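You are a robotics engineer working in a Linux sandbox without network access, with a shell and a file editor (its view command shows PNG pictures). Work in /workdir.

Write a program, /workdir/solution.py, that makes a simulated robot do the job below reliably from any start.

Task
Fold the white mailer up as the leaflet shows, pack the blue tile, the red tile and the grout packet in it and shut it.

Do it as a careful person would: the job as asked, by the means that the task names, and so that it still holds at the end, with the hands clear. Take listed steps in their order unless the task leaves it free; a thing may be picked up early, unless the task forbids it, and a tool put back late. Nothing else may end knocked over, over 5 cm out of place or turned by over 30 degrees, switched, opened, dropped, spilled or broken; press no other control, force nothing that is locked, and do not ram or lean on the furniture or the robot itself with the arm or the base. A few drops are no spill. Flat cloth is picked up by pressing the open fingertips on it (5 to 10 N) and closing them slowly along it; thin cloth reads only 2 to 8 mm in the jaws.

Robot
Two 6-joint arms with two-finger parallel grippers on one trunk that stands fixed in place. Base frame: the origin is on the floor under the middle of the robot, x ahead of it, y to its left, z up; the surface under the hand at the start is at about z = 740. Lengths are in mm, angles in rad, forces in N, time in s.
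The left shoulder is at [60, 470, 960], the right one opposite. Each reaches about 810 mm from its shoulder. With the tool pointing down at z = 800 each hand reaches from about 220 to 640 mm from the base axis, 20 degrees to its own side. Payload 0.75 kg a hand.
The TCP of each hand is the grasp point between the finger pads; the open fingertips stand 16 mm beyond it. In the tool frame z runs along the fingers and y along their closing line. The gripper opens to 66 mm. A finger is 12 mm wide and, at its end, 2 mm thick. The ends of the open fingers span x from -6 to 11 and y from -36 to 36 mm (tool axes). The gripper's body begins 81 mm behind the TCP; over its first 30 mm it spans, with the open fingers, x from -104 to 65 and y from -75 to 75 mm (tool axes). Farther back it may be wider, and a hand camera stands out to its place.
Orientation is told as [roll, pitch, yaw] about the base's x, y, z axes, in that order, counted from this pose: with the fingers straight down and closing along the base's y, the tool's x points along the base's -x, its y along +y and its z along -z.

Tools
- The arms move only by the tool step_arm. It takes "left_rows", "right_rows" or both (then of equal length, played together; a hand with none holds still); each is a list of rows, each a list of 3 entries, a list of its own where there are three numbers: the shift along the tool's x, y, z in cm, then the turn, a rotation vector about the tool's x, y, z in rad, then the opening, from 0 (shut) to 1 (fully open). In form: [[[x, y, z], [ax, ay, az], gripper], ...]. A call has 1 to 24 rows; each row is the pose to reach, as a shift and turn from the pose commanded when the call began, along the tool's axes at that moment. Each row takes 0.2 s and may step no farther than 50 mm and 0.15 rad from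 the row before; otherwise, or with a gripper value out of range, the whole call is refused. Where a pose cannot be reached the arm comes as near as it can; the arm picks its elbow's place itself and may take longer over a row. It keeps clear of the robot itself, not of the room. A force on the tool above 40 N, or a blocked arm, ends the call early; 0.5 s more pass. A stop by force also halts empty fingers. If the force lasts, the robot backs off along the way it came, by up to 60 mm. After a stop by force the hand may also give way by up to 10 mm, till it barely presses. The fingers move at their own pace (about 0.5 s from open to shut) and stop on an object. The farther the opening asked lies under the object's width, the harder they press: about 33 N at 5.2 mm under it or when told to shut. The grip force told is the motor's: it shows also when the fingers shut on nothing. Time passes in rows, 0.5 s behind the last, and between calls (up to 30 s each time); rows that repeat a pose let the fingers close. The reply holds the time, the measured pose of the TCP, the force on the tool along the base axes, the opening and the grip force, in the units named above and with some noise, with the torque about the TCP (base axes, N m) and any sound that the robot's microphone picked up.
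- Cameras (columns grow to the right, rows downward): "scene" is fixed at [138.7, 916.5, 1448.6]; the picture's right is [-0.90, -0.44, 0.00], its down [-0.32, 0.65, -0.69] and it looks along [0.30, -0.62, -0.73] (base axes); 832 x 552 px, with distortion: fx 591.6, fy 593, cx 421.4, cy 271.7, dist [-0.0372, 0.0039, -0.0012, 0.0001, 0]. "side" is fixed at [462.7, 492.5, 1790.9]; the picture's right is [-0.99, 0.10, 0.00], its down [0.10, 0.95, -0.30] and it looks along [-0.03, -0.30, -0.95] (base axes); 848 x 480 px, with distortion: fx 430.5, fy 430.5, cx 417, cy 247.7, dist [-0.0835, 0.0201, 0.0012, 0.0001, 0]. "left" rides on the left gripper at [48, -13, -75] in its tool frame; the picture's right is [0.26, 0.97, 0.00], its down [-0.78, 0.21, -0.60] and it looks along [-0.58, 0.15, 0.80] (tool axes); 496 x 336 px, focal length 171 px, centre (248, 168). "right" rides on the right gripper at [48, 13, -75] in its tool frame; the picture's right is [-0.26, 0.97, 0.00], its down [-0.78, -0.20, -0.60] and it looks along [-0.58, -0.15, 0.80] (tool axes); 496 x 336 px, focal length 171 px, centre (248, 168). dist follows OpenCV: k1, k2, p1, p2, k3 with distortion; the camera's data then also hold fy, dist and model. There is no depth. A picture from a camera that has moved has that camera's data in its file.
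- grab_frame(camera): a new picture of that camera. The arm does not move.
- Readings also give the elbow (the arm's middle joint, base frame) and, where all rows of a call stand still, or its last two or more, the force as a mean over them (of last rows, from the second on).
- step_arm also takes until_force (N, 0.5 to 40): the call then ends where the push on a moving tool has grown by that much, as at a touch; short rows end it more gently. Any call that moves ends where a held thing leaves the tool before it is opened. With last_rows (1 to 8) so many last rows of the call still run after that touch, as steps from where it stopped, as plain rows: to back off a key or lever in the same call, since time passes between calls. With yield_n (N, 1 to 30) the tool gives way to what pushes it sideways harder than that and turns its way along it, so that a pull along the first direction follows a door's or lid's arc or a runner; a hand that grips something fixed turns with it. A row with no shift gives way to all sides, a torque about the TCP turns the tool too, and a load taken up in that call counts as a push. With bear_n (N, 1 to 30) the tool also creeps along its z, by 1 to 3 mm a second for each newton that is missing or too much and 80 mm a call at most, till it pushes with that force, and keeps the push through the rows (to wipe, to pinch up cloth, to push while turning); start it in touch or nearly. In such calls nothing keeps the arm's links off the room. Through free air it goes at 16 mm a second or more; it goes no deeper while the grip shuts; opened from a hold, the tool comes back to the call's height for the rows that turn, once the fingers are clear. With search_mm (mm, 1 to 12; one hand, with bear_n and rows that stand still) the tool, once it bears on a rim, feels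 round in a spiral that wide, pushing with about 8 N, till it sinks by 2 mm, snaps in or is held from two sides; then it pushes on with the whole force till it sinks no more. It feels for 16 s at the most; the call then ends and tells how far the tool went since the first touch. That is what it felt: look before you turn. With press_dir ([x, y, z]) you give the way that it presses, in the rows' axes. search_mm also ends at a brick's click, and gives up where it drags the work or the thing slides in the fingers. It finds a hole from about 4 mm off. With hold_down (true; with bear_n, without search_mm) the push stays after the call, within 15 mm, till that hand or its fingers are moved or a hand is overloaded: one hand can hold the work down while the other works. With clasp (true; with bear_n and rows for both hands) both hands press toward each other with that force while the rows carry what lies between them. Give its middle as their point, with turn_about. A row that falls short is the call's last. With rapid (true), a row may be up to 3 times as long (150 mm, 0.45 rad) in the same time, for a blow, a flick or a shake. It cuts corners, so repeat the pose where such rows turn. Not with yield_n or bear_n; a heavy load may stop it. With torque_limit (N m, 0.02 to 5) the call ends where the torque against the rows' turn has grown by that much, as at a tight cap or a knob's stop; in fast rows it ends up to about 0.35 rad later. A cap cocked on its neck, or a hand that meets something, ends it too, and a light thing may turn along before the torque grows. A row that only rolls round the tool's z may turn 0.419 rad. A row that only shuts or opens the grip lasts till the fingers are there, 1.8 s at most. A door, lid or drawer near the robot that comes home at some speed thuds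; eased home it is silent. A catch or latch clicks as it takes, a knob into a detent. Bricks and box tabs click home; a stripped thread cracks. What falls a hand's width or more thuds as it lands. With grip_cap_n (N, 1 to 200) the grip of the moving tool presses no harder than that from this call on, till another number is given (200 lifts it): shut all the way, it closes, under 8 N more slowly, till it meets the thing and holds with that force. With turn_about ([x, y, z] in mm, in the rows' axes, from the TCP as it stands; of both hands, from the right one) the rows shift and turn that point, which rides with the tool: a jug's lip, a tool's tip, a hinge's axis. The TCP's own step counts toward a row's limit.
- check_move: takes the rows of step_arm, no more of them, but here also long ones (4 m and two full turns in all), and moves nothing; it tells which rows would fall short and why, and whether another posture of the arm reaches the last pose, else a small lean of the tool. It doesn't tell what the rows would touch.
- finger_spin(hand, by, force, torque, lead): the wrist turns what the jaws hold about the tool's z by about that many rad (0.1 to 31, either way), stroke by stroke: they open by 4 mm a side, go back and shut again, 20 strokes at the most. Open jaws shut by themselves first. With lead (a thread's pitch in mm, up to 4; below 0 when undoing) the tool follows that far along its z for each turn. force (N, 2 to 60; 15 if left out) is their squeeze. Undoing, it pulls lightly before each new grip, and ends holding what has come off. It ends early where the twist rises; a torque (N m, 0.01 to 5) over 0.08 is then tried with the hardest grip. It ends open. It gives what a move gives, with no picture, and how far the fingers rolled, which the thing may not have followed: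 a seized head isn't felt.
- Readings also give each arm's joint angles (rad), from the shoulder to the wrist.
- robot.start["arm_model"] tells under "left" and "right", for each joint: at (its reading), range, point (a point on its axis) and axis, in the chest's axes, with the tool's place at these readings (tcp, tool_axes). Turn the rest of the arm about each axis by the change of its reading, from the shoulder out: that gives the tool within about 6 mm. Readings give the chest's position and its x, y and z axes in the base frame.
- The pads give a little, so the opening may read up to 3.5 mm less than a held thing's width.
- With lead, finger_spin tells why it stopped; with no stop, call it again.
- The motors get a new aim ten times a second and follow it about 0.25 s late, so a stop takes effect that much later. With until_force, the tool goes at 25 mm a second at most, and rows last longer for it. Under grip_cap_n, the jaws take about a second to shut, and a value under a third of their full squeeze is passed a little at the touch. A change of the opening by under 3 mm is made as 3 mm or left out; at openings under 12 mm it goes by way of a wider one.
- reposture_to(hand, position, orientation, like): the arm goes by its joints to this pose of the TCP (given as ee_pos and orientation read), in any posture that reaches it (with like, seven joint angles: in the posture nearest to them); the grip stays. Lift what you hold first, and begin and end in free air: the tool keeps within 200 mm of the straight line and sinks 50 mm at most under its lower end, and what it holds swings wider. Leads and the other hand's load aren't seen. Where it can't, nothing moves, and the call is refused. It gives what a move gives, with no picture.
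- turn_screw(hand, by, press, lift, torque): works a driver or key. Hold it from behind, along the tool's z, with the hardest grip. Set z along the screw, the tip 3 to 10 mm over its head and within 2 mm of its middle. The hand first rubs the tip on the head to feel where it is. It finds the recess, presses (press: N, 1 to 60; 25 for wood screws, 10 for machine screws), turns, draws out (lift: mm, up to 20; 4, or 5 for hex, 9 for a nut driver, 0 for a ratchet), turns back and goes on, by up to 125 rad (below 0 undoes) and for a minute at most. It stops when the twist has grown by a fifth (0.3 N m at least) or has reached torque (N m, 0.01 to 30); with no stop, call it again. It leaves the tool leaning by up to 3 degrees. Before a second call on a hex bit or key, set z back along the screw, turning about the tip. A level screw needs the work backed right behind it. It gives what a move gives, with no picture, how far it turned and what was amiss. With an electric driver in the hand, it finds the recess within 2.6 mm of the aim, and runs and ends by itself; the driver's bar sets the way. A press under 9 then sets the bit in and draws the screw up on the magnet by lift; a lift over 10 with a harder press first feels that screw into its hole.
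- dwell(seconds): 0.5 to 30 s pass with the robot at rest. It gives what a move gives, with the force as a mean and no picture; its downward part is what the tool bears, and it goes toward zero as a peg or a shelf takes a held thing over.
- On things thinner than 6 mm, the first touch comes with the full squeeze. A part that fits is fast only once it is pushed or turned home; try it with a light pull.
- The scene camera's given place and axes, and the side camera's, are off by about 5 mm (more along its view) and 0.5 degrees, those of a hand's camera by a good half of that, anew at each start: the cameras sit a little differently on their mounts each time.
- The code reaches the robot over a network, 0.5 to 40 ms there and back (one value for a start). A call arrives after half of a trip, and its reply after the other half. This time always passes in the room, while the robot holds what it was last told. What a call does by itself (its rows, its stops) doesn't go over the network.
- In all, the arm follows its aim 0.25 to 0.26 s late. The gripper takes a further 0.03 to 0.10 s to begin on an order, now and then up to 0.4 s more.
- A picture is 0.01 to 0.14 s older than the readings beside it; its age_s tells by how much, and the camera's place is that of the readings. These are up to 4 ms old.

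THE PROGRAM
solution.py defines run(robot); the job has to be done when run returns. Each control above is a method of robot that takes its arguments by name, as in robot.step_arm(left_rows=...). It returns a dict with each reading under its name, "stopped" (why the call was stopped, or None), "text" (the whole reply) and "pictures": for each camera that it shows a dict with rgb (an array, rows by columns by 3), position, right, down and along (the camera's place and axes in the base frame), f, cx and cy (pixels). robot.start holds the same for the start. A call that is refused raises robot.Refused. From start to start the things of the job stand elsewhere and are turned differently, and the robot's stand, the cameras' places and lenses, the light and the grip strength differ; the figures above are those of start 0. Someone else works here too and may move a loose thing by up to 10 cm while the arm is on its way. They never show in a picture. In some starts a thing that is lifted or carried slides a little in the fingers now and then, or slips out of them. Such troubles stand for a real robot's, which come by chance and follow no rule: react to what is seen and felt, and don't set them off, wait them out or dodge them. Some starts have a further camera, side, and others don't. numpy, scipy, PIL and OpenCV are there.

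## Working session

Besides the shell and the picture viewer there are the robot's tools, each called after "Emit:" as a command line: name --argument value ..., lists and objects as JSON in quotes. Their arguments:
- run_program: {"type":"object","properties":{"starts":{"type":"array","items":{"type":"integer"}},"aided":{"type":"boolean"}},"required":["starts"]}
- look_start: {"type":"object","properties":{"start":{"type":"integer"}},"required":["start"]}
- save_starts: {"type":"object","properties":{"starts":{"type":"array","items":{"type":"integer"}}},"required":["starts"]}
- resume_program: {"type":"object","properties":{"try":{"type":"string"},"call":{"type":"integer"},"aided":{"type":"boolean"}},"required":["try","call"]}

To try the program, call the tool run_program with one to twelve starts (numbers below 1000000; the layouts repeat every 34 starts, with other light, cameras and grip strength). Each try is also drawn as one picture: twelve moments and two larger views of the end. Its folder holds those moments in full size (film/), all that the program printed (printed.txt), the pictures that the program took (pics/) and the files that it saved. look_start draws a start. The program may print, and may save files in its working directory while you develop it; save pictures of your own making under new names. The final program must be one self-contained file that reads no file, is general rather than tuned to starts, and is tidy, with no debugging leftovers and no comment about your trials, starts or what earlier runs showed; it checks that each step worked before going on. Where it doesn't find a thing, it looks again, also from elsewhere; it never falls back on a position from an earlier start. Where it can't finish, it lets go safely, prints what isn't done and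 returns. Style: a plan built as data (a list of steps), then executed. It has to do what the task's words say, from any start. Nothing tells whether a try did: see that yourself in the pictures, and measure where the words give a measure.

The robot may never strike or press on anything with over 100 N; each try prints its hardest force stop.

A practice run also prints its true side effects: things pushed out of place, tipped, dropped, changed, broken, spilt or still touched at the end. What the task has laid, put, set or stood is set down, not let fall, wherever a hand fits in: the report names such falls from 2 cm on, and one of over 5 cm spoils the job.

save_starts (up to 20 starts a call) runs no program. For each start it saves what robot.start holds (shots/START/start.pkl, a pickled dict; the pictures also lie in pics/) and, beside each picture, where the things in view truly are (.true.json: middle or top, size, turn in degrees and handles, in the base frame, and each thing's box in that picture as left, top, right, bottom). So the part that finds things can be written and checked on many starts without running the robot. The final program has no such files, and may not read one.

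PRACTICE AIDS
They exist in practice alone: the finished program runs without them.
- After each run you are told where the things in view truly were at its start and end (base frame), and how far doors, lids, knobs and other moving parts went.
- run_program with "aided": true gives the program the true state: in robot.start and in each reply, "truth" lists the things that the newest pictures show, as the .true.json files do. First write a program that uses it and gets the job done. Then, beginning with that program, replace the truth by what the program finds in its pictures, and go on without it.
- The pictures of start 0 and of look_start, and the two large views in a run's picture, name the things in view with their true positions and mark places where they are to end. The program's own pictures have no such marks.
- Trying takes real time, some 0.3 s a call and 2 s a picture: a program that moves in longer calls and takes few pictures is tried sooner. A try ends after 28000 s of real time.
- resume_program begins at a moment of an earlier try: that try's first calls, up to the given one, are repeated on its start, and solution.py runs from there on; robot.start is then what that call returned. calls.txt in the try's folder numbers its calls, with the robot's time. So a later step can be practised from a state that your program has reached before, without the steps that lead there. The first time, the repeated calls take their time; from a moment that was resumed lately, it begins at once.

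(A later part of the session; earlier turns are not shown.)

```bash
cd /workdir; ls dev; wc -l dev/*.py; cat dev/plan.py
```

```text
__pycache__
blank.npy
cal4.pkl
common.py
core.py
dry.py
exp.py
exp_crease.py
exp_fold.py
geom.py
harness.py
lib.py
plan.py
plan_old.py
sheet.py
survey.py
t1.py
t2.py
t3.py
t4.py
t5.py
t6.py
t7.py
vis.py
    56 dev/common.py
   829 dev/core.py
    55 dev/dry.py
     8 dev/exp.py
    24 dev/exp_crease.py
     8 dev/exp_fold.py
    15 dev/geom.py
    68 dev/harness.py
   136 dev/lib.py
   350 dev/plan.py
   258 dev/plan_old.py
    13 dev/sheet.py
    16 dev/survey.py
    29 dev/t1.py
    39 dev/t2.py
    30 dev/t3.py
    10 dev/t4.py
    23 dev/t5.py
    25 dev/t6.py
    26 dev/t7.py
   129 dev/vis.py
  2147 total
from core import *
from itertools import product

U, V, W = np.eye(3)
EAR_LENGTH, INNER_HINGE, INNER_EDGE = 57.2, 168.7, 235.0


SHUT_FINGERS = np.concatenate([np.linspace(*finger_cuts(0, side)[0:3:2], 20).reshape(-1, 3) for side in (1, -1)])


def drawn_back(tool, distance):
    return tool @ pose(None, [0, 0, -distance])


def compass(bearing):
    return np.array([np.cos(bearing * DEG), np.sin(bearing * DEG), 0])


def slant(angle, towards):
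    """The direction that leans from straight down towards another by so many degrees."""
    return np.sin(angle * DEG) * np.asarray(towards) - np.cos(angle * DEG) * W


def steps(first, last, size):
    return np.linspace(first, last, int(np.ceil(abs(last - first) / size)) + 1)


def between(keys, size):
    """Key rows of numbers with further rows between them, no number changing by more than size."""
    keys = np.array(keys, float)
    return np.concatenate([keys[:1]] + [np.linspace(a, b, int(np.abs(b - a).max() / size) + 2)[1:]
                                        for a, b in zip(keys, keys[1:])])


def curled(side, outer, top):
    """The angles of one side's three creases, from its outer wall's and the two upper ones' together."""
    return {side + " outer": outer, side + " rim": top / 2, side + " inner": top / 2}


def pad(opening, side=1):
    """The inner edge of one fingertip."""
    return TIP + [0, side * opening / 2, 0]


class Job:
    def __init__(self, rig):
        self.rig, self.belief = rig, rig.belief

    def at(self, position, pointing, closing, point=TIP):
        return hand_pose(self.belief.base(), position, pointing, np.asarray(closing, float), point)

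    def local(self, name, **angles):
        """A panel's frame in the mailer's, with some creases at other angles."""
        return unfold(np.eye(4), {**self.belief.angles(), **angles})[name]

    def against(self, name, angles, spot, pointing, closing, clear=0.0):
        """The pose in which the shut fingers, their tips at a spot of a panel, touch its outer face."""
        frame = self.belief.base() @ self.local(name, **angles)
        tool = self.at(place(self.local(name, **angles), [*spot, 0]), pointing, closing)
        skin = place(inverse(frame) @ tool, SHUT_FINGERS)
        depth = skin[panel_at(skin[:, :2]) == NAMES.index(name), 2].max()
        return pose(None, -frame[:3, 2] * (depth + CARD / 2 + clear)) @ tool

    def obstacles(self, angles=None, without=()):
        return card_cloud(unfold(self.belief.base(), {**self.belief.angles(), **(angles or {})}), without)

    def roomiest(self, hand, options, path, opening, without=(), enough=20.0):
        """The option whose path (poses, each with the creases' angles then) keeps farthest from all else."""
        other, clouds, best = self.rig.cloud(OTHER[hand]), None, (0.0, None)
        for option in options:
            poses, angles = zip(*path(option))
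            clouds = clouds or [np.r_[self.obstacles(a, without), other] for a in angles]
            rows = next(self.rig.postures(hand, list(poses)), None)
            if rows is None:
                self.weighed(hand, option, None, opening, poses)
            else:
                room = min(self.rig.gap(hand, q, opening, cloud) for q, cloud in zip(rows, clouds))
                self.weighed(hand, option, rows, opening, clouds)
                best = max(best, (room, option), key=lambda pair: pair[0])
                if room >= enough:
                    break
        self.chosen(best)
        if best[1] is None:
            raise Failure(f"the {hand} hand has no room to work")
        return best[1]

    def weighed(self, *a):
        pass

    def approach(self, hand, options, path, opening, without=()):
        """Picks the roomiest option, takes the hand to the start of its path and looks from there."""
        option = self.roomiest(hand, options, path, opening, without)
        poses = [tool for tool, _ in path(option)]
        self.go(hand, poses[0], opening, 2, poses[1:])
        self.look(hand)
        return option

    def chosen(self, best):
        pass

    def go(self, hand, target, opening=None, rest=0, then=()):
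        self.rig.travel(hand, target, opening, self.obstacles(), rest, then)

    def back_off(self, hand, distance, lift=0, opening=None):
        self.rig.move(hand, pose(None, [0, 0, lift]) @ self.rig.aimed(hand) @ pose(None, [0, 0, -distance]), opening, 15)

    def look(self, *cameras):
        pass

    def hold_blank(self):
        """Pins the blank's right end to the table with the right hand."""
        def tool(height):
            return self.at([205, 0, height], slant(52, -U), -V, [7.8, 0, 16])

        self.go("right", tool(40), OPEN, 2, [tool(0)])
        self.rig.move("right", tool(1), speed=8)
        self.rig.move("right", tool(1), push=[0, 0, -8])
        self.rig.move("right", tool(1), push=[0, 0, -18])

    def lying(self, *more):
        return [name for name, frame in self.belief.panels().items() if frame[2, 2] > 0.9] + list(more)

    def tip_flap(self, name, radius, spots, most):
        """Stands one fingertip on a flat flap's crease, nips its edge with the other and tips it up."""
        rig, hinge = self.rig, PANELS[name][1][0]
        s, span, level = np.sign(hinge), min(radius, 61), -1.3
        last = most if radius > span else 0.6 * most

        def tool(way, angle, height=0.0, roll=0.0):
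            v, spin = way
            lift = turn(-s * angle * DEG * V)
            return self.at([hinge, v, height] + lift @ [s * radius, 0, 0], slant(angle + level + roll, s * U),
                           spin * s * U, pad(span, spin))

        def feel(roll, finger):
            rig.move("left", tool(way, 0, -1.5 + max(roll, 0), roll), push=-4 * W, rest=1)
            return place(rig.tool("left"), pad(OPEN, finger * way[1]))[2]

        way = self.approach("left", product(spots, (1, -1)), lambda way: [
            (tool(way, *key), {}) for key in ((0, 45), (0, 0), (most, 0))], OPEN, self.lying())
        rig.move("left", [tool(way, 0, 10, -2), tool(way, 0, 0, -2)], speed=6)
        table, card = feel(-2, 1), feel(2, -1)
        level = -np.clip(card - table - 0.1, 0.3, 2.7) / OPEN / DEG
        self.note(f"felt {table:.2f} {card:.2f}")
        rig.move("left", tool(way, 0, -1.2), push=-4 * W)
        rig.move("left", tool(way, 0, -1.2), span - 3, push=-4 * W)
        self.note("nipped %.2f %.2f" % tuple(place(rig.tool("left"), pad(rig.arms["left"].width, finger * way[1]))[2] for finger in (1, -1)))
        with suppress(Slip):
            rig.move("left", [tool(way, a, -1.2) for a in np.r_[steps(0, most, 5), steps(most, last, 5)[1:]]],
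                     span - 9, push=-4 * W, grip_cap_n=8)
        self.note("tipped", cam="left")
        rig.move("left", pose(None, 45 * W) @ rig.aimed("left"), OPEN, 15, grip_cap_n=200)
        self.belief.expect(name, 0.55 * (most - 8))
        self.look("left")
        if self.belief.angles()[name] < 4:
            raise Failure(f"the {name} did not come up")

    def swing_flap(self, name, edge, spots, goal, tilt=12):
        """Puts one finger behind a flap's raised edge and swings it over, till its creases have the goal's angles."""
        rig, gap, s, first = self.rig, 40, np.sign(edge), self.belief.angles()

        def angles(share):
            return {crease: first[crease] + share * (goal[crease] - first[crease]) for crease in goal}

        def tool(way, share, clear=0.0, height=0.0):
            v, spin, lean = way
            angle = sum(angles(share).values())
            lie = max(angle, 84 - tilt) * DEG
            tip = place(self.local(name, **angles(share)), [edge, v, -CARD / 2]) + [s * (clear - np.interp(angle, [25, 70], [3, 0])), 0, height] \
                - np.interp(angle, [60, 90], [bite, 12]) * np.array([s * np.cos(lie), 0, np.sin(lie)])
            return self.at(tip, turn(lean * DEG * np.interp(angle, [30, 60], [0, 1]) * U) @ slant(tilt, -s * U),
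                           spin * s * U, pad(gap, spin))

        bite, total = min(place(self.local(name), [edge, 0, 0])[2] - 2.5, 12), sum(goal.values())
        way = self.approach("left", product(spots, (1, -1), (0, 20)), lambda way: [(tool(way, 0, 9, 40), {})] + [
            (tool(way, share), angles(share)) for share in steps(0, 1, 30 / total)], gap, self.lying(*goal))
        rest = {crease: 0.55 * (angle - 8) for crease, angle in goal.items()}
        back = np.interp(sum(rest.values()) - 6, [sum(angles(0).values()), total], [0, 1])
        rig.move("left", [tool(way, 0, 9)] + [tool(way, share) for share in steps(0, 0.25, 0.05)], speed=8)
        rig.move("left", [tool(way, share) for share in steps(0.25, 1, 0.06)])
        self.note("most")
        rig.move("left", [tool(way, share) for share in steps(1, back, 0.06)] + [tool(way, back, 8), tool(way, back, 8, 35)], speed=15)
        for crease in goal:
            self.belief.expect(crease, rest[crease])
        self.look("left")
        if sum(self.belief.angles()[crease] - rest[crease] / 2 for crease in goal) < 0:
            raise Failure(f"the {name} did not come up")

    def fold_ear(self, side, end):
        ear, spots = f"{side} {end} ear", ENDS[end] * np.array([88, 78, 100])
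        self.tip_flap(ear, EAR_LENGTH, spots, 40)
        self.swing_flap(ear, SIDES[side] * (EAR_HINGE + EAR_LENGTH), spots, {ear: 146})

    def on_ears(self, way, raised=0.0, height=0.0, inward=0.0):
        """The pose and opening in which a hand's fingers lie across the right ears' top edges."""
        tilt, skew = way
        upright = {"front": 90, "back": 90}
        front, back = (place(self.local(f"right {end} ear", **upright), [117, e * 125.9, 0]) for end, e in ENDS.items())
        depths, s = np.array([14 + skew, 14]), np.sign(tilt)
        touches = np.c_[7.8 + 0.2 * depths, [0, 0], 16 - depths]
        span = np.sqrt(dot(back - front, back - front) - dot(*[touches[1] - touches[0]] * 2))
        opening = span - (1.2 + 0.27 * depths).sum()
        touches[:, 1] = (opening / 2 + 1.2 + 0.27 * depths) * [s, -s]
        inside = hand_pose(np.eye(4), touches[0], touches[1] - touches[0], W, np.zeros(3))
        lift = turn(raised * DEG * U)
        return self.at(front + [-inward, 0, height], lift @ (back - front), lift @ slant(tilt, -U), np.zeros(3)) @ inverse(inside), min(opening, OPEN)

    def hold_front(self):
        rig = self.rig
        up = {"front": 90, "back": 90}
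        self.hold = way = self.roomiest("right", product((62, 55), (10, 18, 3)), lambda way: [
            (self.on_ears(way, 22, 30)[0], {}), (self.on_ears(way, 22)[0], up), (self.on_ears(way)[0], up)], 62, ["right front ear", "right back ear"])
        self.back_off("right", 10, 15)
        self.go("right", *self.on_ears(way, 22, 30), 2, [self.on_ears(way)[0]])
        self.look("right")
        rig.move("right", [self.on_ears(way, 22)], speed=6)
        self.note("touch", "right")
        rig.move("right", [self.on_ears(way, 22)], push=[0, 0, -8])
        self.note("pressed", "right", "right")
        rig.grip("left", 24)
        self.back_off("left", 40)
        self.look("left")

    def raise_wall(self, end, most):
        rig, e, ear = self.rig, ENDS[end], f"left {end} ear"
        first, free = self.belief.angles()[end], self.belief.angles()[ear]
        rest = 0.55 * (most - 8)

        def tool(way, wall, flap, out=0):
            bias, spin = way
            frame = self.local(ear, **{end: wall, ear: flap})
            pointing = frame[:3, :3] @ compass(-e * ((first + most) / 2 + bias))
            return self.at(place(frame, [-127, e * 108, 0]), pointing, spin * frame[:3, 2], TIP + [0, 0, out])

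        keys = [(first, free), (first + 25, 95), (most, 95)] + [(rest + 12, 95), (rest, free)] * (most < 85)
        way = self.approach("left", product((0, -7, 7, -14, 14, -22), (1, -1)), lambda way: [(tool(way, first, free, 40), {})] + [
            (tool(way, *key), {end: key[0], ear: key[1]}) for key in between(keys, 15)], 24, [ear])
        keys[0] = self.belief.angles()[end], self.belief.angles()[ear]
        rig.move("left", tool(way, *keys[0]), speed=10)
        rig.grip("left", 0)
        rig.move("left", [tool(way, *key) for key in between(keys, 5)])
        self.note("most", cam="right")
        self.belief.expect(end, keys[-1][0])
        if most < 85:
            rig.grip("left", 24)
            self.back_off("left", 40)
            self.look("left", "right")

    def hold_back(self):
        rig = self.rig
        rig.move("right", [self.on_ears(self.hold, a) for a in steps(22, 0, 3)], push=[0, 0, -8])
        rig.move("right", [self.on_ears(self.hold)], push=[0, 0, -16])
        self.note("both", "right", "right")
        rig.move("right", [self.on_ears(self.hold, inward=12)], speed=4, push=[0, 0, -16])
        self.note("in", "right", "right")
        rig.grip("left", 20)
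        self.back_off("left", 40)
        self.look("left", "scene")

    def lay_lid_back(self):
        rig, first, most = self.rig, self.belief.angles()["lid"], -85

        def tool(way, angle, clear=0):
            u, closing, tilt = way
            return self.at(place(self.local("lid", lid=angle), [u, 225, 2 + clear]),
                           slant(np.interp(angle, [-60, 0], [15, tilt]), V), compass(closing))

        way = self.approach("left", product((-30,), (180, 0, 90, 270), (42, 55)), lambda way: [(tool(way, first, 15), {})] + [
            (tool(way, a), {"lid": a}) for a in steps(first, most, 30)], 0, ["lid"])
        rig.move("left", [tool(way, a) for a in np.r_[steps(first, most, 6), steps(most, 0.4 * most, 5)]])
        self.belief.expect("lid", 0.53 * most)
        self.back_off("left", 40)
        self.look("left", "scene")

    def side_angles(self, side):
        angles = self.belief.angles()
        return angles[side + " outer"], angles[side + " rim"] + angles[side + " inner"]

    def expect_side(self, side, outer, top):
        for name, angle in (("outer", outer), ("rim", top / 2), ("inner", top / 2)):
            self.belief.expect(f"{side} {name}", angle)

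    def on_side(self, side, way, outer, top, opening=0.0, tilt=None):
        """The pose and opening with the lower fingertip on the outer face of a side's inner wall."""
        (spin, v, yaw), s = way, SIDES[side]
        frame = self.local(side + " inner", **curled(side, outer, top))
        lie = turn(-s * (outer + top if tilt is None else 90 - tilt) * DEG * V)
        return self.at(place(frame, [s * 210, v, -CARD / 2]), lie @ (compass(yaw) * [-s, 1, 1]), spin * lie[:, 2],
                       pad(max(opening, CARD), -spin)), opening

    def take_side(self, side, options, keys):
        """Slips a finger under a side's raised edge and grips its inner wall by the faces."""
        rig, s = self.rig, SIDES[side]

        def under(way, u, w):
            tool = self.on_side(side, way, 0, 40, 40)[0]
            shift = place(self.belief.base(), [s * u, way[1], w]) - place(tool, pad(40, -way[0]))
            return pose(None, shift) @ tool

        way = self.approach(side, options, lambda way: [(under(way, 255, 25), {}), (under(way, 240, 3), {})] + [
            (self.on_side(side, way, *key)[0], curled(side, *key[:2])) for key in keys], 40, curled(side, 0, 0))
        rig.move(side, under(way, 245, 3.3), speed=8, rest=1)
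        rig.settle(side)
        self.note("low", side)
        rig.move(side, [under(way, 230, 3.3), under(way, 215, 12), self.on_side(side, way, 0, 40, 40)], speed=5)
        self.note("under", side, side)
        rig.move(side, [self.on_side(side, way, 0, 40, opening) for opening in (20, 0)], rest=2)
        self.note("grip", side, side)
        return way

    def crease_left_side(self):
        self.tip_flap("left inner", INNER_EDGE - INNER_HINGE, (0, -10), 30)
        keys = [(0, 40), (28, 12), (108, 24), (53, 8)]
        way = self.take_side("left", product((1, -1), (0,), (0, 15)), between(keys, 25))
        self.rig.move("left", [self.on_side("left", way, *key) for key in between(keys, 6)])
        self.rig.grip("left", 24)
        self.back_off("left", 45)
        self.expect_side("left", *keys[-1])
        self.look("left", "scene")

    def roll_side(self, side):
        rig, s = self.rig, SIDES[side]

        def grasp(way, outer, top, radius, tilt, opening, clear=0):
            spin, v, lean = way
            frame = self.local(side + " inner", **curled(side, outer, top))
            lie = max(outer + top, 114 - tilt) * DEG
            tip = place(frame, [s * INNER_EDGE, v, -CARD / 2]) - (INNER_EDGE - INNER_HINGE - radius) * np.array([s * np.cos(lie), 0, np.sin(lie)])
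            thick = 2.3 * (outer + top < 180 - tilt)
            if outer > 89:
                opening = np.clip((HALF_LENGTH + CARD / 2 + 1 - s * tip[0]) / np.cos(tilt * DEG) - thick, 0, OPEN)
            return self.at(tip + s * clear * U, turn(lean * DEG * U) @ slant(tilt, -s * U), spin * U, pad(opening + 2 * thick, -s * spin)), opening

        outer, top = self.side_angles(side)
        keys = [(outer, top, 38, 50, 0, 25), (outer, top, 38, 50, 0, 0), (70, 28, 38, 46, 25, 0), (88, 52, 38, 46, 38, 0), (90, 56, 38, 45, 42, 0), (90, 90, 38, 27, 0, 0),
                (90, 135, 45, 8, 0, 0), (90, 168, 52, 3, 0, 0)]
        way = self.approach("left", product((1, -1), (0, -15), (0, 12, 24)), lambda way: [
            (grasp(way, *key)[0], curled(side, *key[:2])) for key in keys], 0, [name for name in NAMES if side in name and "wing" not in name] + ["floor"])
        for a, b in zip(keys, keys[1:]):
            rig.move("left", [grasp(way, *key) for key in between([a, b], 6)], speed=10)
            self.note(str(np.round(b[:2])), cam="left")
        rig.move("left", grasp(way, 90, 180, 52, 0, 0)[0], 0, rest=2)
        self.note("squeezed", cam="left")
        rig.grip("left", 30)
        self.back_off("left", 80)
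        self.expect_side(side, 90, 180)
        self.look("left", "scene")

    def note(self, tag):
        pass
```

```bash
cd /workdir; sed -n 1,430p dev/core.py
```

```text
"""Folds a roll-end mailer from its flat blank, packs it and shuts it."""

from contextlib import suppress
from itertools import product

import cv2
import numpy as np
from scipy.spatial.transform import Rotation

DEG = np.pi / 180
TABLE = 740.0

# ---------------------------------------------------------------- geometry


def turn(vector):
    return cv2.Rodrigues(np.array(vector, float))[0]


def turn_of(rotation):
    return Rotation.from_matrix(rotation).as_rotvec()


def about_y(angle):
    return turn([0, angle, 0])


def about_z(angle):
    return turn([0, 0, angle])


def pose(rotation=None, position=(0, 0, 0)):
    frame = np.eye(4)
    if rotation is not None:
        frame[:3, :3] = rotation
    frame[:3, 3] = position
    return frame


def inverse(frame):
    return pose(frame[:3, :3].T, -frame[:3, :3].T @ frame[:3, 3])


def place(frame, points):
    return np.asarray(points, float) @ frame[:3, :3].T + frame[:3, 3]


def nudge(twist, centre):
    """The motion that turns about a centre by twist[3:] and shifts it by twist[:3]."""
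    rotation = turn(twist[3:])
    return pose(rotation, np.add(twist[:3], centre) - rotation @ centre)


def unit(vectors):
    vectors = np.asarray(vectors, float)
    return vectors / np.maximum(np.linalg.norm(vectors, axis=-1, keepdims=True), 1e-9)


def dot(a, b):
    return (a * b).sum(-1)


def blend(a, b, share, point):
    """A pose between two others, with one point of the tool on a straight line."""
    rotation = a[:3, :3] @ turn(share * turn_of(a[:3, :3].T @ b[:3, :3]))
    return pose(rotation, (1 - share) * place(a, point) + share * place(b, point) - rotation @ point)


# -------------------------------------------------------------------- arms

DOWN = np.diag([-1.0, 1.0, -1.0])
TIP = np.array([3.0, 0.0, 16.0])
OPEN = 66.0
OTHER = {"left": "right", "right": "left"}
UPPER_ARM, ELBOW_SET, FOREARM, HAND = 305.85, 0.19595, 300.0, 199.74
LOWER = np.array([-3.054, -1.815, 0.035, -3.054, -1.832, -3.054])
UPPER = np.array([3.054, 1.221, 3.106, 3.054, 2.199, 3.054])
STIFFNESS = np.array([80.0, 265.0, 227.0, 78.0, 37.0, 10.4])
# Spread of an arm's errors: its foot, its joints' zeros, their give, the tool's seat.
ARM_SPREAD = np.r_[[4] * 3, [0.5 * DEG] * 3, np.array([0.7, 0.7, 1, 2.5, 2.5, 2.5]) * DEG,
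                   [0.2] * 6, [0.7] * 3, [0.7 * DEG] * 3]
# Cuts through a finger: z, least x, greatest x and the outer face's y.
FINGER = [(16, -1.8, 7.8, 2.3), (-10, -11.6, 13, 13.6), (-34, -20.6, 17.5, 23), (-44, -24.3, 24, 26),
          (-50, -25, 26, 27.2), (-56, -23.5, 24, 27.2), (-59, -19.6, 18.6, 27.2), (-81, -19.6, 18.6, 27.2)]
FINGER_EDGES = [((-2.92, 0.32, 12.95), (-24.67, 6.47, -45)), ((8.21, 3.44, 13.92), (13.04, 13.79, -10)),
                ((0.1, 0, 16), (5.9, 0, 16)), ((-19.48, 8, -61), (-19.48, 8, -72))]


# Boxes that hold the rest of the hand: centre and half size.
BODY = np.array([((-8, 0, -96), (32, 80, 17)), ((-8, 0, -160), (36, 42, 55)), ((-75, 0, -115), (40, 26, 30)),
                 ((42, 0, -84), (26, 28, 16))], float)
CUBE = np.array([(x, y, z) for x in (-1, 1) for y in (-1, 1) for z in (-1, 1)])
STAND_FRONT, STAND_TOP = 175.0, 840.0


def hand_boxes(opening):
    """Centres and half sizes of boxes that hold the hand and its finger on the +y side."""
    levels = np.array([16, 10, 2, -8, -20, -34, -50, -81])
    z, least, most, outer = np.array(FINGER[4::-1]).T
    low = np.c_[np.interp(levels[1:], z, least), np.full(7, opening / 2), levels[1:]]
    high = np.c_[np.interp(levels[1:], z, most), opening / 2 + np.interp(levels[1:], z, outer), levels[:-1]]
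    return np.r_[(low + high) / 2, BODY[:, 0]], np.r_[(high - low) / 2, BODY[:, 1]]


def finger_cuts(opening, side):
    return [np.array([(x, side * (opening / 2 + y), z) for x in (least, most)
                      for y in (0.106 * (16 - max(z, -60)), outer)]) for z, least, most, outer in FINGER]


class Arm:
    """Kinematics of one arm, and a model of how its soft joints fall short."""

    def __init__(self, name, start):
        self.name = name
        self.shoulder = np.round(start["chest position"]) + start["arm_model"][name]["point"][1]
        self.read(start)
        self.mount = inverse(self.forward(self.q)) @ camera_pose(start["pictures"][name])
        self.aim = self.q.copy()
        self.command = self.forward(self.q)
        self.heading = np.zeros(6)
        self.trim = np.zeros(6)
        self.opening = self.width

    def read(self, reply):
        rotation = Rotation.from_euler("xyz", reply[self.name + "_orientation"]).as_matrix() @ DOWN
        joints = np.delete(reply[self.name + "_joint angles"], 2)
        joints[[0, 3, 5]] *= SIDES[self.name]
        self.q = self.solve(pose(rotation, reply[self.name + "_ee_pos"]), joints)
        self.width = reply[self.name + "_gripper_width"]

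    def links(self, q):
        """The tool's pose, and a point on and the direction of each joint's axis."""
        waist = about_z(q[0])
        elbow = self.shoulder + waist @ about_y(q[1] + ELBOW_SET)[:, 2] * UPPER_ARM
        forearm = waist @ about_y(q[1] + q[2])
        wrist = elbow + forearm[:, 2] * FOREARM
        rolled = forearm @ about_z(q[3])
        tool = rolled @ about_y(q[4]) @ about_z(q[5])
        return (pose(tool, wrist + tool[:, 2] * HAND),
                np.array([self.shoulder, self.shoulder, elbow, wrist, wrist, wrist]),
                np.array([waist[:, 2], waist[:, 1], waist[:, 1], forearm[:, 2], rolled[:, 1], tool[:, 2]]))

    def forward(self, q):
        return self.links(q)[0]

    def solve(self, tool, near):
        """Joint angles for a pose, with the wrist turned the way nearest to the given angles."""
        x, y, z = place(tool, [0, 0, -HAND]) - self.shoulder
        reach = np.clip(np.sqrt(x * x + y * y + z * z), 20, UPPER_ARM + FOREARM - 1e-3)
        lift = np.arccos((UPPER_ARM ** 2 + reach ** 2 - FOREARM ** 2) / (2 * UPPER_ARM * reach))
        bend = np.arccos((reach ** 2 - UPPER_ARM ** 2 - FOREARM ** 2) / (2 * UPPER_ARM * FOREARM))
        arm = [np.arctan2(y, x), np.arctan2(np.hypot(x, y), z) - lift - ELBOW_SET, bend + ELBOW_SET]
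        w = (about_z(arm[0]) @ about_y(arm[1] + arm[2])).T @ tool[:3, :3]
        options = [np.array(arm + [np.arctan2(s * w[1, 2], s * w[0, 2]), s * np.arccos(np.clip(w[2, 2], -1, 1)),
                                   np.arctan2(s * w[2, 1], -s * w[2, 0])]) for s in (1, -1)]
        return min(options, key=lambda q: np.abs(q - near).sum())

    def jacobian(self, q, point=TIP):
        tool, points, axes = self.links(q)
        return np.vstack([np.cross(axes, place(tool, point) - points).T, axes.T])

    def droop(self, q):
        """How far the arm's weight would turn each joint against its stiffness."""
        tool, points, axes = self.links(q)
        torque = np.zeros(6)
        for mass, centre, joints in ((0.79, 0.25 * points[1] + 0.75 * points[2], 2),
                                     (0.73, 0.38 * points[2] + 0.62 * points[3], 3),
                                     (0.71, place(tool, [-10, 0, -90]), 6)):
            lever = centre - points
            torque[:joints] += 9.81e-3 * mass * (axes[:, 1] * lever[:, 0] - axes[:, 0] * lever[:, 1])[:joints]
        return torque / STIFFNESS

    def shortfall(self, q, heading):
        """Command minus reading, for joints that last moved the given ways."""
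        droop = self.droop(q)
        friction = np.array([0.0008, 0.001 + 0.48 * abs(droop[1]), 0.0065, 0.0025, 0.0025, 0.002])
        return heading * friction - droop * [0, 0.75, 0.5, 0.68, 0.2, 0.6]

    def true_pose(self, q, errors):
        tool = self.forward(q + errors[6:12] + errors[12:18] * self.droop(q))
        return nudge(errors[:6], self.shoulder) @ tool @ nudge(errors[18:], TIP)

    def error_jacobian(self, q):
        """How each of the arm's errors shifts and turns the fingertips."""
        tool = self.forward(q)
        joints = self.jacobian(q)
        foot = np.eye(6)
        foot[:3, 3:] = np.cross(np.eye(3), place(tool, TIP) - self.shoulder).T
        return np.hstack([foot, joints, joints * self.droop(q), np.kron(np.eye(2), tool[:3, :3])])

    def joints_for(self, tool, errors, near):
        q = self.solve(inverse(nudge(errors[:6], self.shoulder)) @ tool @ inverse(nudge(errors[18:], TIP)), near)
        return q - errors[6:12] - errors[12:18] * self.droop(q)

    def follow(self, tool, errors, last):
        """The next joint angles of a move; a nearly straight wrist leans off rather than spin the forearm."""
        q = self.joints_for(tool, errors, last)
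        most = 40 * abs(np.sin(q[4])) ** 3
        if abs(q[3] - last[3]) > most:
            q = np.r_[last[:3], np.clip(q[3], last[3] - most, last[3] + most), last[4:]]
            weights = np.array([1, 1, 1, 10, 10, 10])
            for _ in range(4):
                here = self.true_pose(q, errors)
                miss = np.r_[place(tool, TIP) - place(here, TIP), turn_of(tool[:3, :3] @ here[:3, :3].T)]
                q += np.linalg.lstsq(self.jacobian(q) * np.outer(weights, [1, 1, 1, 0, 1, 1]), miss * weights, None)[0]
        return q


# ---------------------------------------------------------------- pictures


def camera_pose(picture):
    u, _, v = np.linalg.svd(np.c_[picture["right"], picture["down"], picture["along"]])
    return pose(u @ v, picture["position"])


def project(picture, camera, points):
    local = (np.asarray(points, float) - camera[:3, 3]) @ camera[:3, :3]
    depth = np.maximum(local[..., 2], 1e-3)
    x, y = local[..., 0] / depth, local[..., 1] / depth
    if "dist" in picture:
        k1, k2, p1, p2, k3 = picture["dist"]
        r = np.minimum(x * x + y * y, 2.5)
        x, y = x * k + 2 * p1 * x * y + p2 * (r + 2 * x * x), y * k + p1 * (r + 2 * y * y) + 2 * p2 * x * y
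    pixels = np.stack([picture["cx"] + picture["f"] * x, picture["cy"] + picture.get("fy", picture["f"]) * y], -1)
    return np.clip(pixels - 0.5, -2e4, 2e4)


def in_frame(picture, pixels, margin=3):
    size = np.array(picture["rgb"].shape[1::-1])
    return ((pixels > margin) & (pixels < size - 1 - margin)).all(-1)


def lookup(image, pixels):
    pixels = pixels.astype(np.float32)
    return cv2.remap(image, pixels[..., 0], pixels[..., 1], cv2.INTER_LINEAR, borderMode=cv2.BORDER_REPLICATE)


def hull_mask(picture, camera, solids, grow):
    """The pixels that a set of convex solids cover."""
    mask = np.zeros(picture["rgb"].shape[:2], np.uint8)
    for corners in solids:
        if ((corners - camera[:3, 3]) @ camera[:3, 2]).min() > 1:
            cv2.fillConvexPoly(mask, cv2.convexHull(project(picture, camera, corners).round().astype(np.int32)), 1)
    return cv2.dilate(mask, cv2.getStructuringElement(cv2.MORPH_ELLIPSE, (2 * grow + 1,) * 2)) > 0


FALLING, STEP, GROOVE = range(3)


def edge_strength(grey, pixels, normals, kinds, reach):
    """Offsets along each normal, and how much the picture there looks like that kind of edge."""
    offsets = np.arange(-reach - 2, reach + 2.01, 0.5)
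    along = normals[:, None, ::-1] * [-1.5, 1.5]
    across = pixels[:, None] + offsets[:, None] * normals[:, None]
    profile = sum(lookup(grey, across + k * along) for k in (-1, 0, 1)) / 600
    fall = profile[:, 2:-6] - profile[:, 6:-2]
    groove = np.minimum(profile[:, :-8], profile[:, 8:]) - profile[:, 4:-4]
    return offsets[4:-4], np.choose(kinds[:, None], [fall, np.abs(fall), groove])


def edge_candidates(grey, pixels, normals, kinds, reach):
    """For each point the offsets of the three likeliest edges, and their weights."""
    offsets, strength = edge_strength(grey, pixels, normals, kinds, reach)
    before, here, after = strength[:, :-2], strength[:, 1:-1], strength[:, 2:]
    peak = (here >= before) & (here > after)
    fine = 0.25 * (before - after) / np.minimum(before - 2 * here + after, -1e-6)
    least = np.where(kinds == FALLING, 0.05, 0.02)[:, None]
    weight = peak * np.clip((here - least) / (2.5 * least), 0, 1) * np.where(kinds == FALLING, 1, 0.6)[:, None]
    best = np.argsort(-weight - 1e-3 * here, 1)[:, :3]
    return np.take_along_axis(offsets[1:-1] + fine * peak, best, 1), np.take_along_axis(weight, best, 1)


def robust_step(jacobian, offsets, weights, information, pull, reach):
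    """One round of fitting to edge candidates under a Gaussian prior."""
    step = np.zeros(len(pull))
    rows = np.arange(len(offsets))
    for scale in np.geomspace(0.8 * reach, max(reach / 5, 0.8), 6):
        miss = offsets - (jacobian @ step)[:, None]
        fit = weights / (1 + (miss / scale) ** 2) ** 2
        best = fit.argmax(1)
        weight = fit[rows, best] / (1.5 * scale) ** 2
        normal = jacobian.T @ (jacobian * weight[:, None]) + information
        step = np.linalg.solve(normal, jacobian.T @ (weight * offsets[rows, best]) + pull)
    return step, normal, (np.abs(miss[rows, best]) < 1.3) & (weights[rows, best] > 0)


def seat_camera(mount, pictures, opening):
    """Where a hand's camera truly sits, from the fingers' edges in its pictures."""
    picture = pictures[0]
    grey = np.mean([p["rgb"].mean(2) for p in pictures], 0).astype(np.float32)
    ends = np.array([(np.add(edge, [0, opening / 2, 0]) * [1, side, 1]) for edge in FINGER_EDGES for side in (1, -1)])
    points = np.concatenate([np.linspace(a, b, 12) for a, b in ends])
    tangents = np.repeat(unit(ends[:, 1] - ends[:, 0]), 12, 0)
    information = np.diag(1 / np.r_[[4.0] * 3, [0.5 * DEG] * 3] ** 2)

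    def edges(camera):
        pixels = project(picture, camera, points)
        return pixels, unit(project(picture, camera, points + tangents) - pixels)[:, ::-1] * [1, -1]

    def refine(twist):
        for reach in (12, 8, 6, 4, 3, 2):
            camera = nudge(twist, mount[:3, 3]) @ mount
            pixels, normals = edges(camera)
            offsets, weights = edge_candidates(grey, pixels, normals, np.full(len(points), STEP), reach)
            slope = np.stack([dot(project(picture, camera, points + 0.1 * e) - pixels, normals) * 10
                              for e in np.eye(3)], 1)
            step, _, good = robust_step(-np.c_[slope, np.cross(points - camera[:3, 3], slope)], offsets,
                                        weights * in_frame(picture, pixels)[:, None], information,
                                        -information @ twist, reach)
            twist = twist + step
        strength = edge_strength(grey, pixels, normals, np.full(len(points), STEP), 0.5)[1].max(1)
        return (good * np.minimum(strength, 0.2)).sum(), twist

    guesses = [np.array([x, y, z, 0, 0, 0.0]) for x in (-3, 0, 3) for y in (-3, 0, 3) for z in (-3, 0, 3)]
    return nudge(max(map(refine, guesses), key=lambda fit: fit[0])[1], mount[:3, 3]) @ mount


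# ------------------------------------------------------------------ mailer
# The mailer's frame: u along the floor to the right, v towards the lid, w up from the table.

CARD = 1.6
HALF_LENGTH, HALF_WIDTH, HEIGHT = 95.75, 61.0, 68.0
EAR_HINGE, WING_HINGE, LID_LENGTH = 93.4, 87.5, 119.2
SIDES = {"right": 1, "left": -1}
ENDS = {"front": -1, "back": 1}


def cut_blank():
    """Each panel's parent, a point on its crease, the crease's direction and its outline."""
    def mirrored(outline, u, v=1):
        return [(u * a, v * b) for a, b in outline]

    def whole(half):
        return half + mirrored(half, -1)[::-1]

    panels = {
        "floor": (None, None, None, whole([(95.75, -61), (95.75, 61)])),
        "front": ("floor", (0, -61), (-1, 0), whole([(93.4, -61), (93.4, -129), (10.5, -129), (8.5, -122.8),
                                                     (3.5, -119)])),
        "back": ("floor", (0, 61), (1, 0), whole([(93.4, 61), (93.4, 129)])),
        "lid": ("back", (0, 129), (1, 0), whole([(87.5, 129), (87.5, 248.2)])),
        "tuck": ("lid", (0, 248.2), (1, 0), whole([(83.7, 248.2), (83.7, 289), (80.8, 300), (72.5, 308.8),
                                                   (61, 312)]))}
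    outer = [(95.75, -61.7), (163.8, -61.7), (163.8, 61.7), (95.75, 61.7)]
    rim = [(163.8, -59.3), (168.7, -59.2), (168.7, 59.2), (163.8, 59.3)]
    inner = [(168.7, -59.2), (235, -55.8), (235, -44.5), (236.6, -43), (236.6, -22), (235, -20.5)]
    inner += mirrored(inner, 1, -1)[::-1]
    wing = [(87.5, 131.5), (96, 131.8), (107, 135.5), (116, 141.5), (126, 150.5), (138, 166.5), (147.6, 182),
            (147.6, 223), (87.5, 244.3)]
    ear = [(93.4, 63), (147, 63.3), (150.6, 68), (150.6, 111.7), (125, 125.3), (93.4, 127.5)]
    for side, s in SIDES.items():
        for name, parent, outline in (("outer", "floor", outer), ("rim", side + " outer", rim),
                                      ("inner", side + " rim", inner), ("wing", "lid", wing),
                                      ("front ear", "front", mirrored(ear, 1, -1)), ("back ear", "back", ear)):
            panels[f"{side} {name}"] = (parent, (s * outline[0][0], 0), (0, -s), mirrored(outline, s))
    return panels


PANELS = cut_blank()
NAMES = list(PANELS)
CREASES = NAMES[1:]


def lineage(name):
    return [] if name == "floor" else [name] + lineage(PANELS[name][0])


CARRIED_BY = np.array([[crease in lineage(name) for crease in CREASES] for name in NAMES])


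def draw_blank():
    chart = np.zeros((1000, 1000), np.uint8)
    for index, name in enumerate(NAMES):
        cv2.fillPoly(chart, [np.round(np.add(PANELS[name][3], [250, 150]) * 32).astype(np.int32)], index + 1, shift=4)
    return chart.astype(np.int8) - 1


CHART = draw_blank()


def panel_at(points):
    """Which panel lies at these points of the flat blank (-1 for none)."""
    cells = np.clip(np.round((points + [250, 150]) * 2), 0, 999).astype(int)
    return CHART[cells[..., 1], cells[..., 0]]


CUT, FOLD, SLOT, SLOT_END = range(4)


def mark_blank():
    """Points along the blank's edges: their panel, place, tangent, outward direction and sort."""
    marks = []
    for index, name in enumerate(NAMES):
        outline = np.array(PANELS[name][3], float)
        sense = np.sign(cv2.contourArea(outline.astype(np.float32), True))
        for a, b in zip(outline, np.roll(outline, -1, 0)):
            count = int(np.linalg.norm(b - a) / 4.95)
            tangent = unit(b - a)
            outward = sense * tangent[::-1] * [1, -1]
            for k in range(count):
                point = a + (k + 0.5) / count * (b - a)
                beyond = panel_at(point + 2.2 * outward)
                neighbour = NAMES[beyond] if beyond >= 0 else ""
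                if not neighbour or PANELS[neighbour][0] != name:
                    marks.append((index, *point, 0, *tangent, 0, *outward, 0,
                                  FOLD if neighbour == PANELS[name][0] else CUT))
    for u in (-91.2, 91.2):
        for s in (-1, 1):
            marks += [(0, u, s * v, 0, 0, 1, 0, 1, 0, 0, SLOT) for v in (23, 28, 33, 38, 42)]
            marks += [(0, u, s * v, 0, 1, 0, 0, 0, s * k, 0, SLOT_END) for v, k in ((19.7, 1), (45, -1))]
    marks = np.array(marks)
    return marks[:, 0].astype(int), marks[:, 1:4], marks[:, 4:7], marks[:, 7:10], marks[:, 10].astype(int)


MARK_PANEL, MARK_POINT, MARK_TANGENT, MARK_OUTWARD, MARK_SORT = mark_blank()


def unfold(base, angles):
    """Each panel's frame (which carries the flat blank's coordinates) for crease angles in degrees."""
    frames = {"floor": base @ pose(None, [0, 0, CARD / 2])}
    for name in CREASES:
        parent, pivot, axis, _ = PANELS[name]
        angle = angles.get(name, 0) * DEG
        frames[name] = frames[parent] @ nudge([0, 0, 0, axis[0] * angle, axis[1] * angle, 0], [*pivot, 0])
    return frames


def dot_blank():
```

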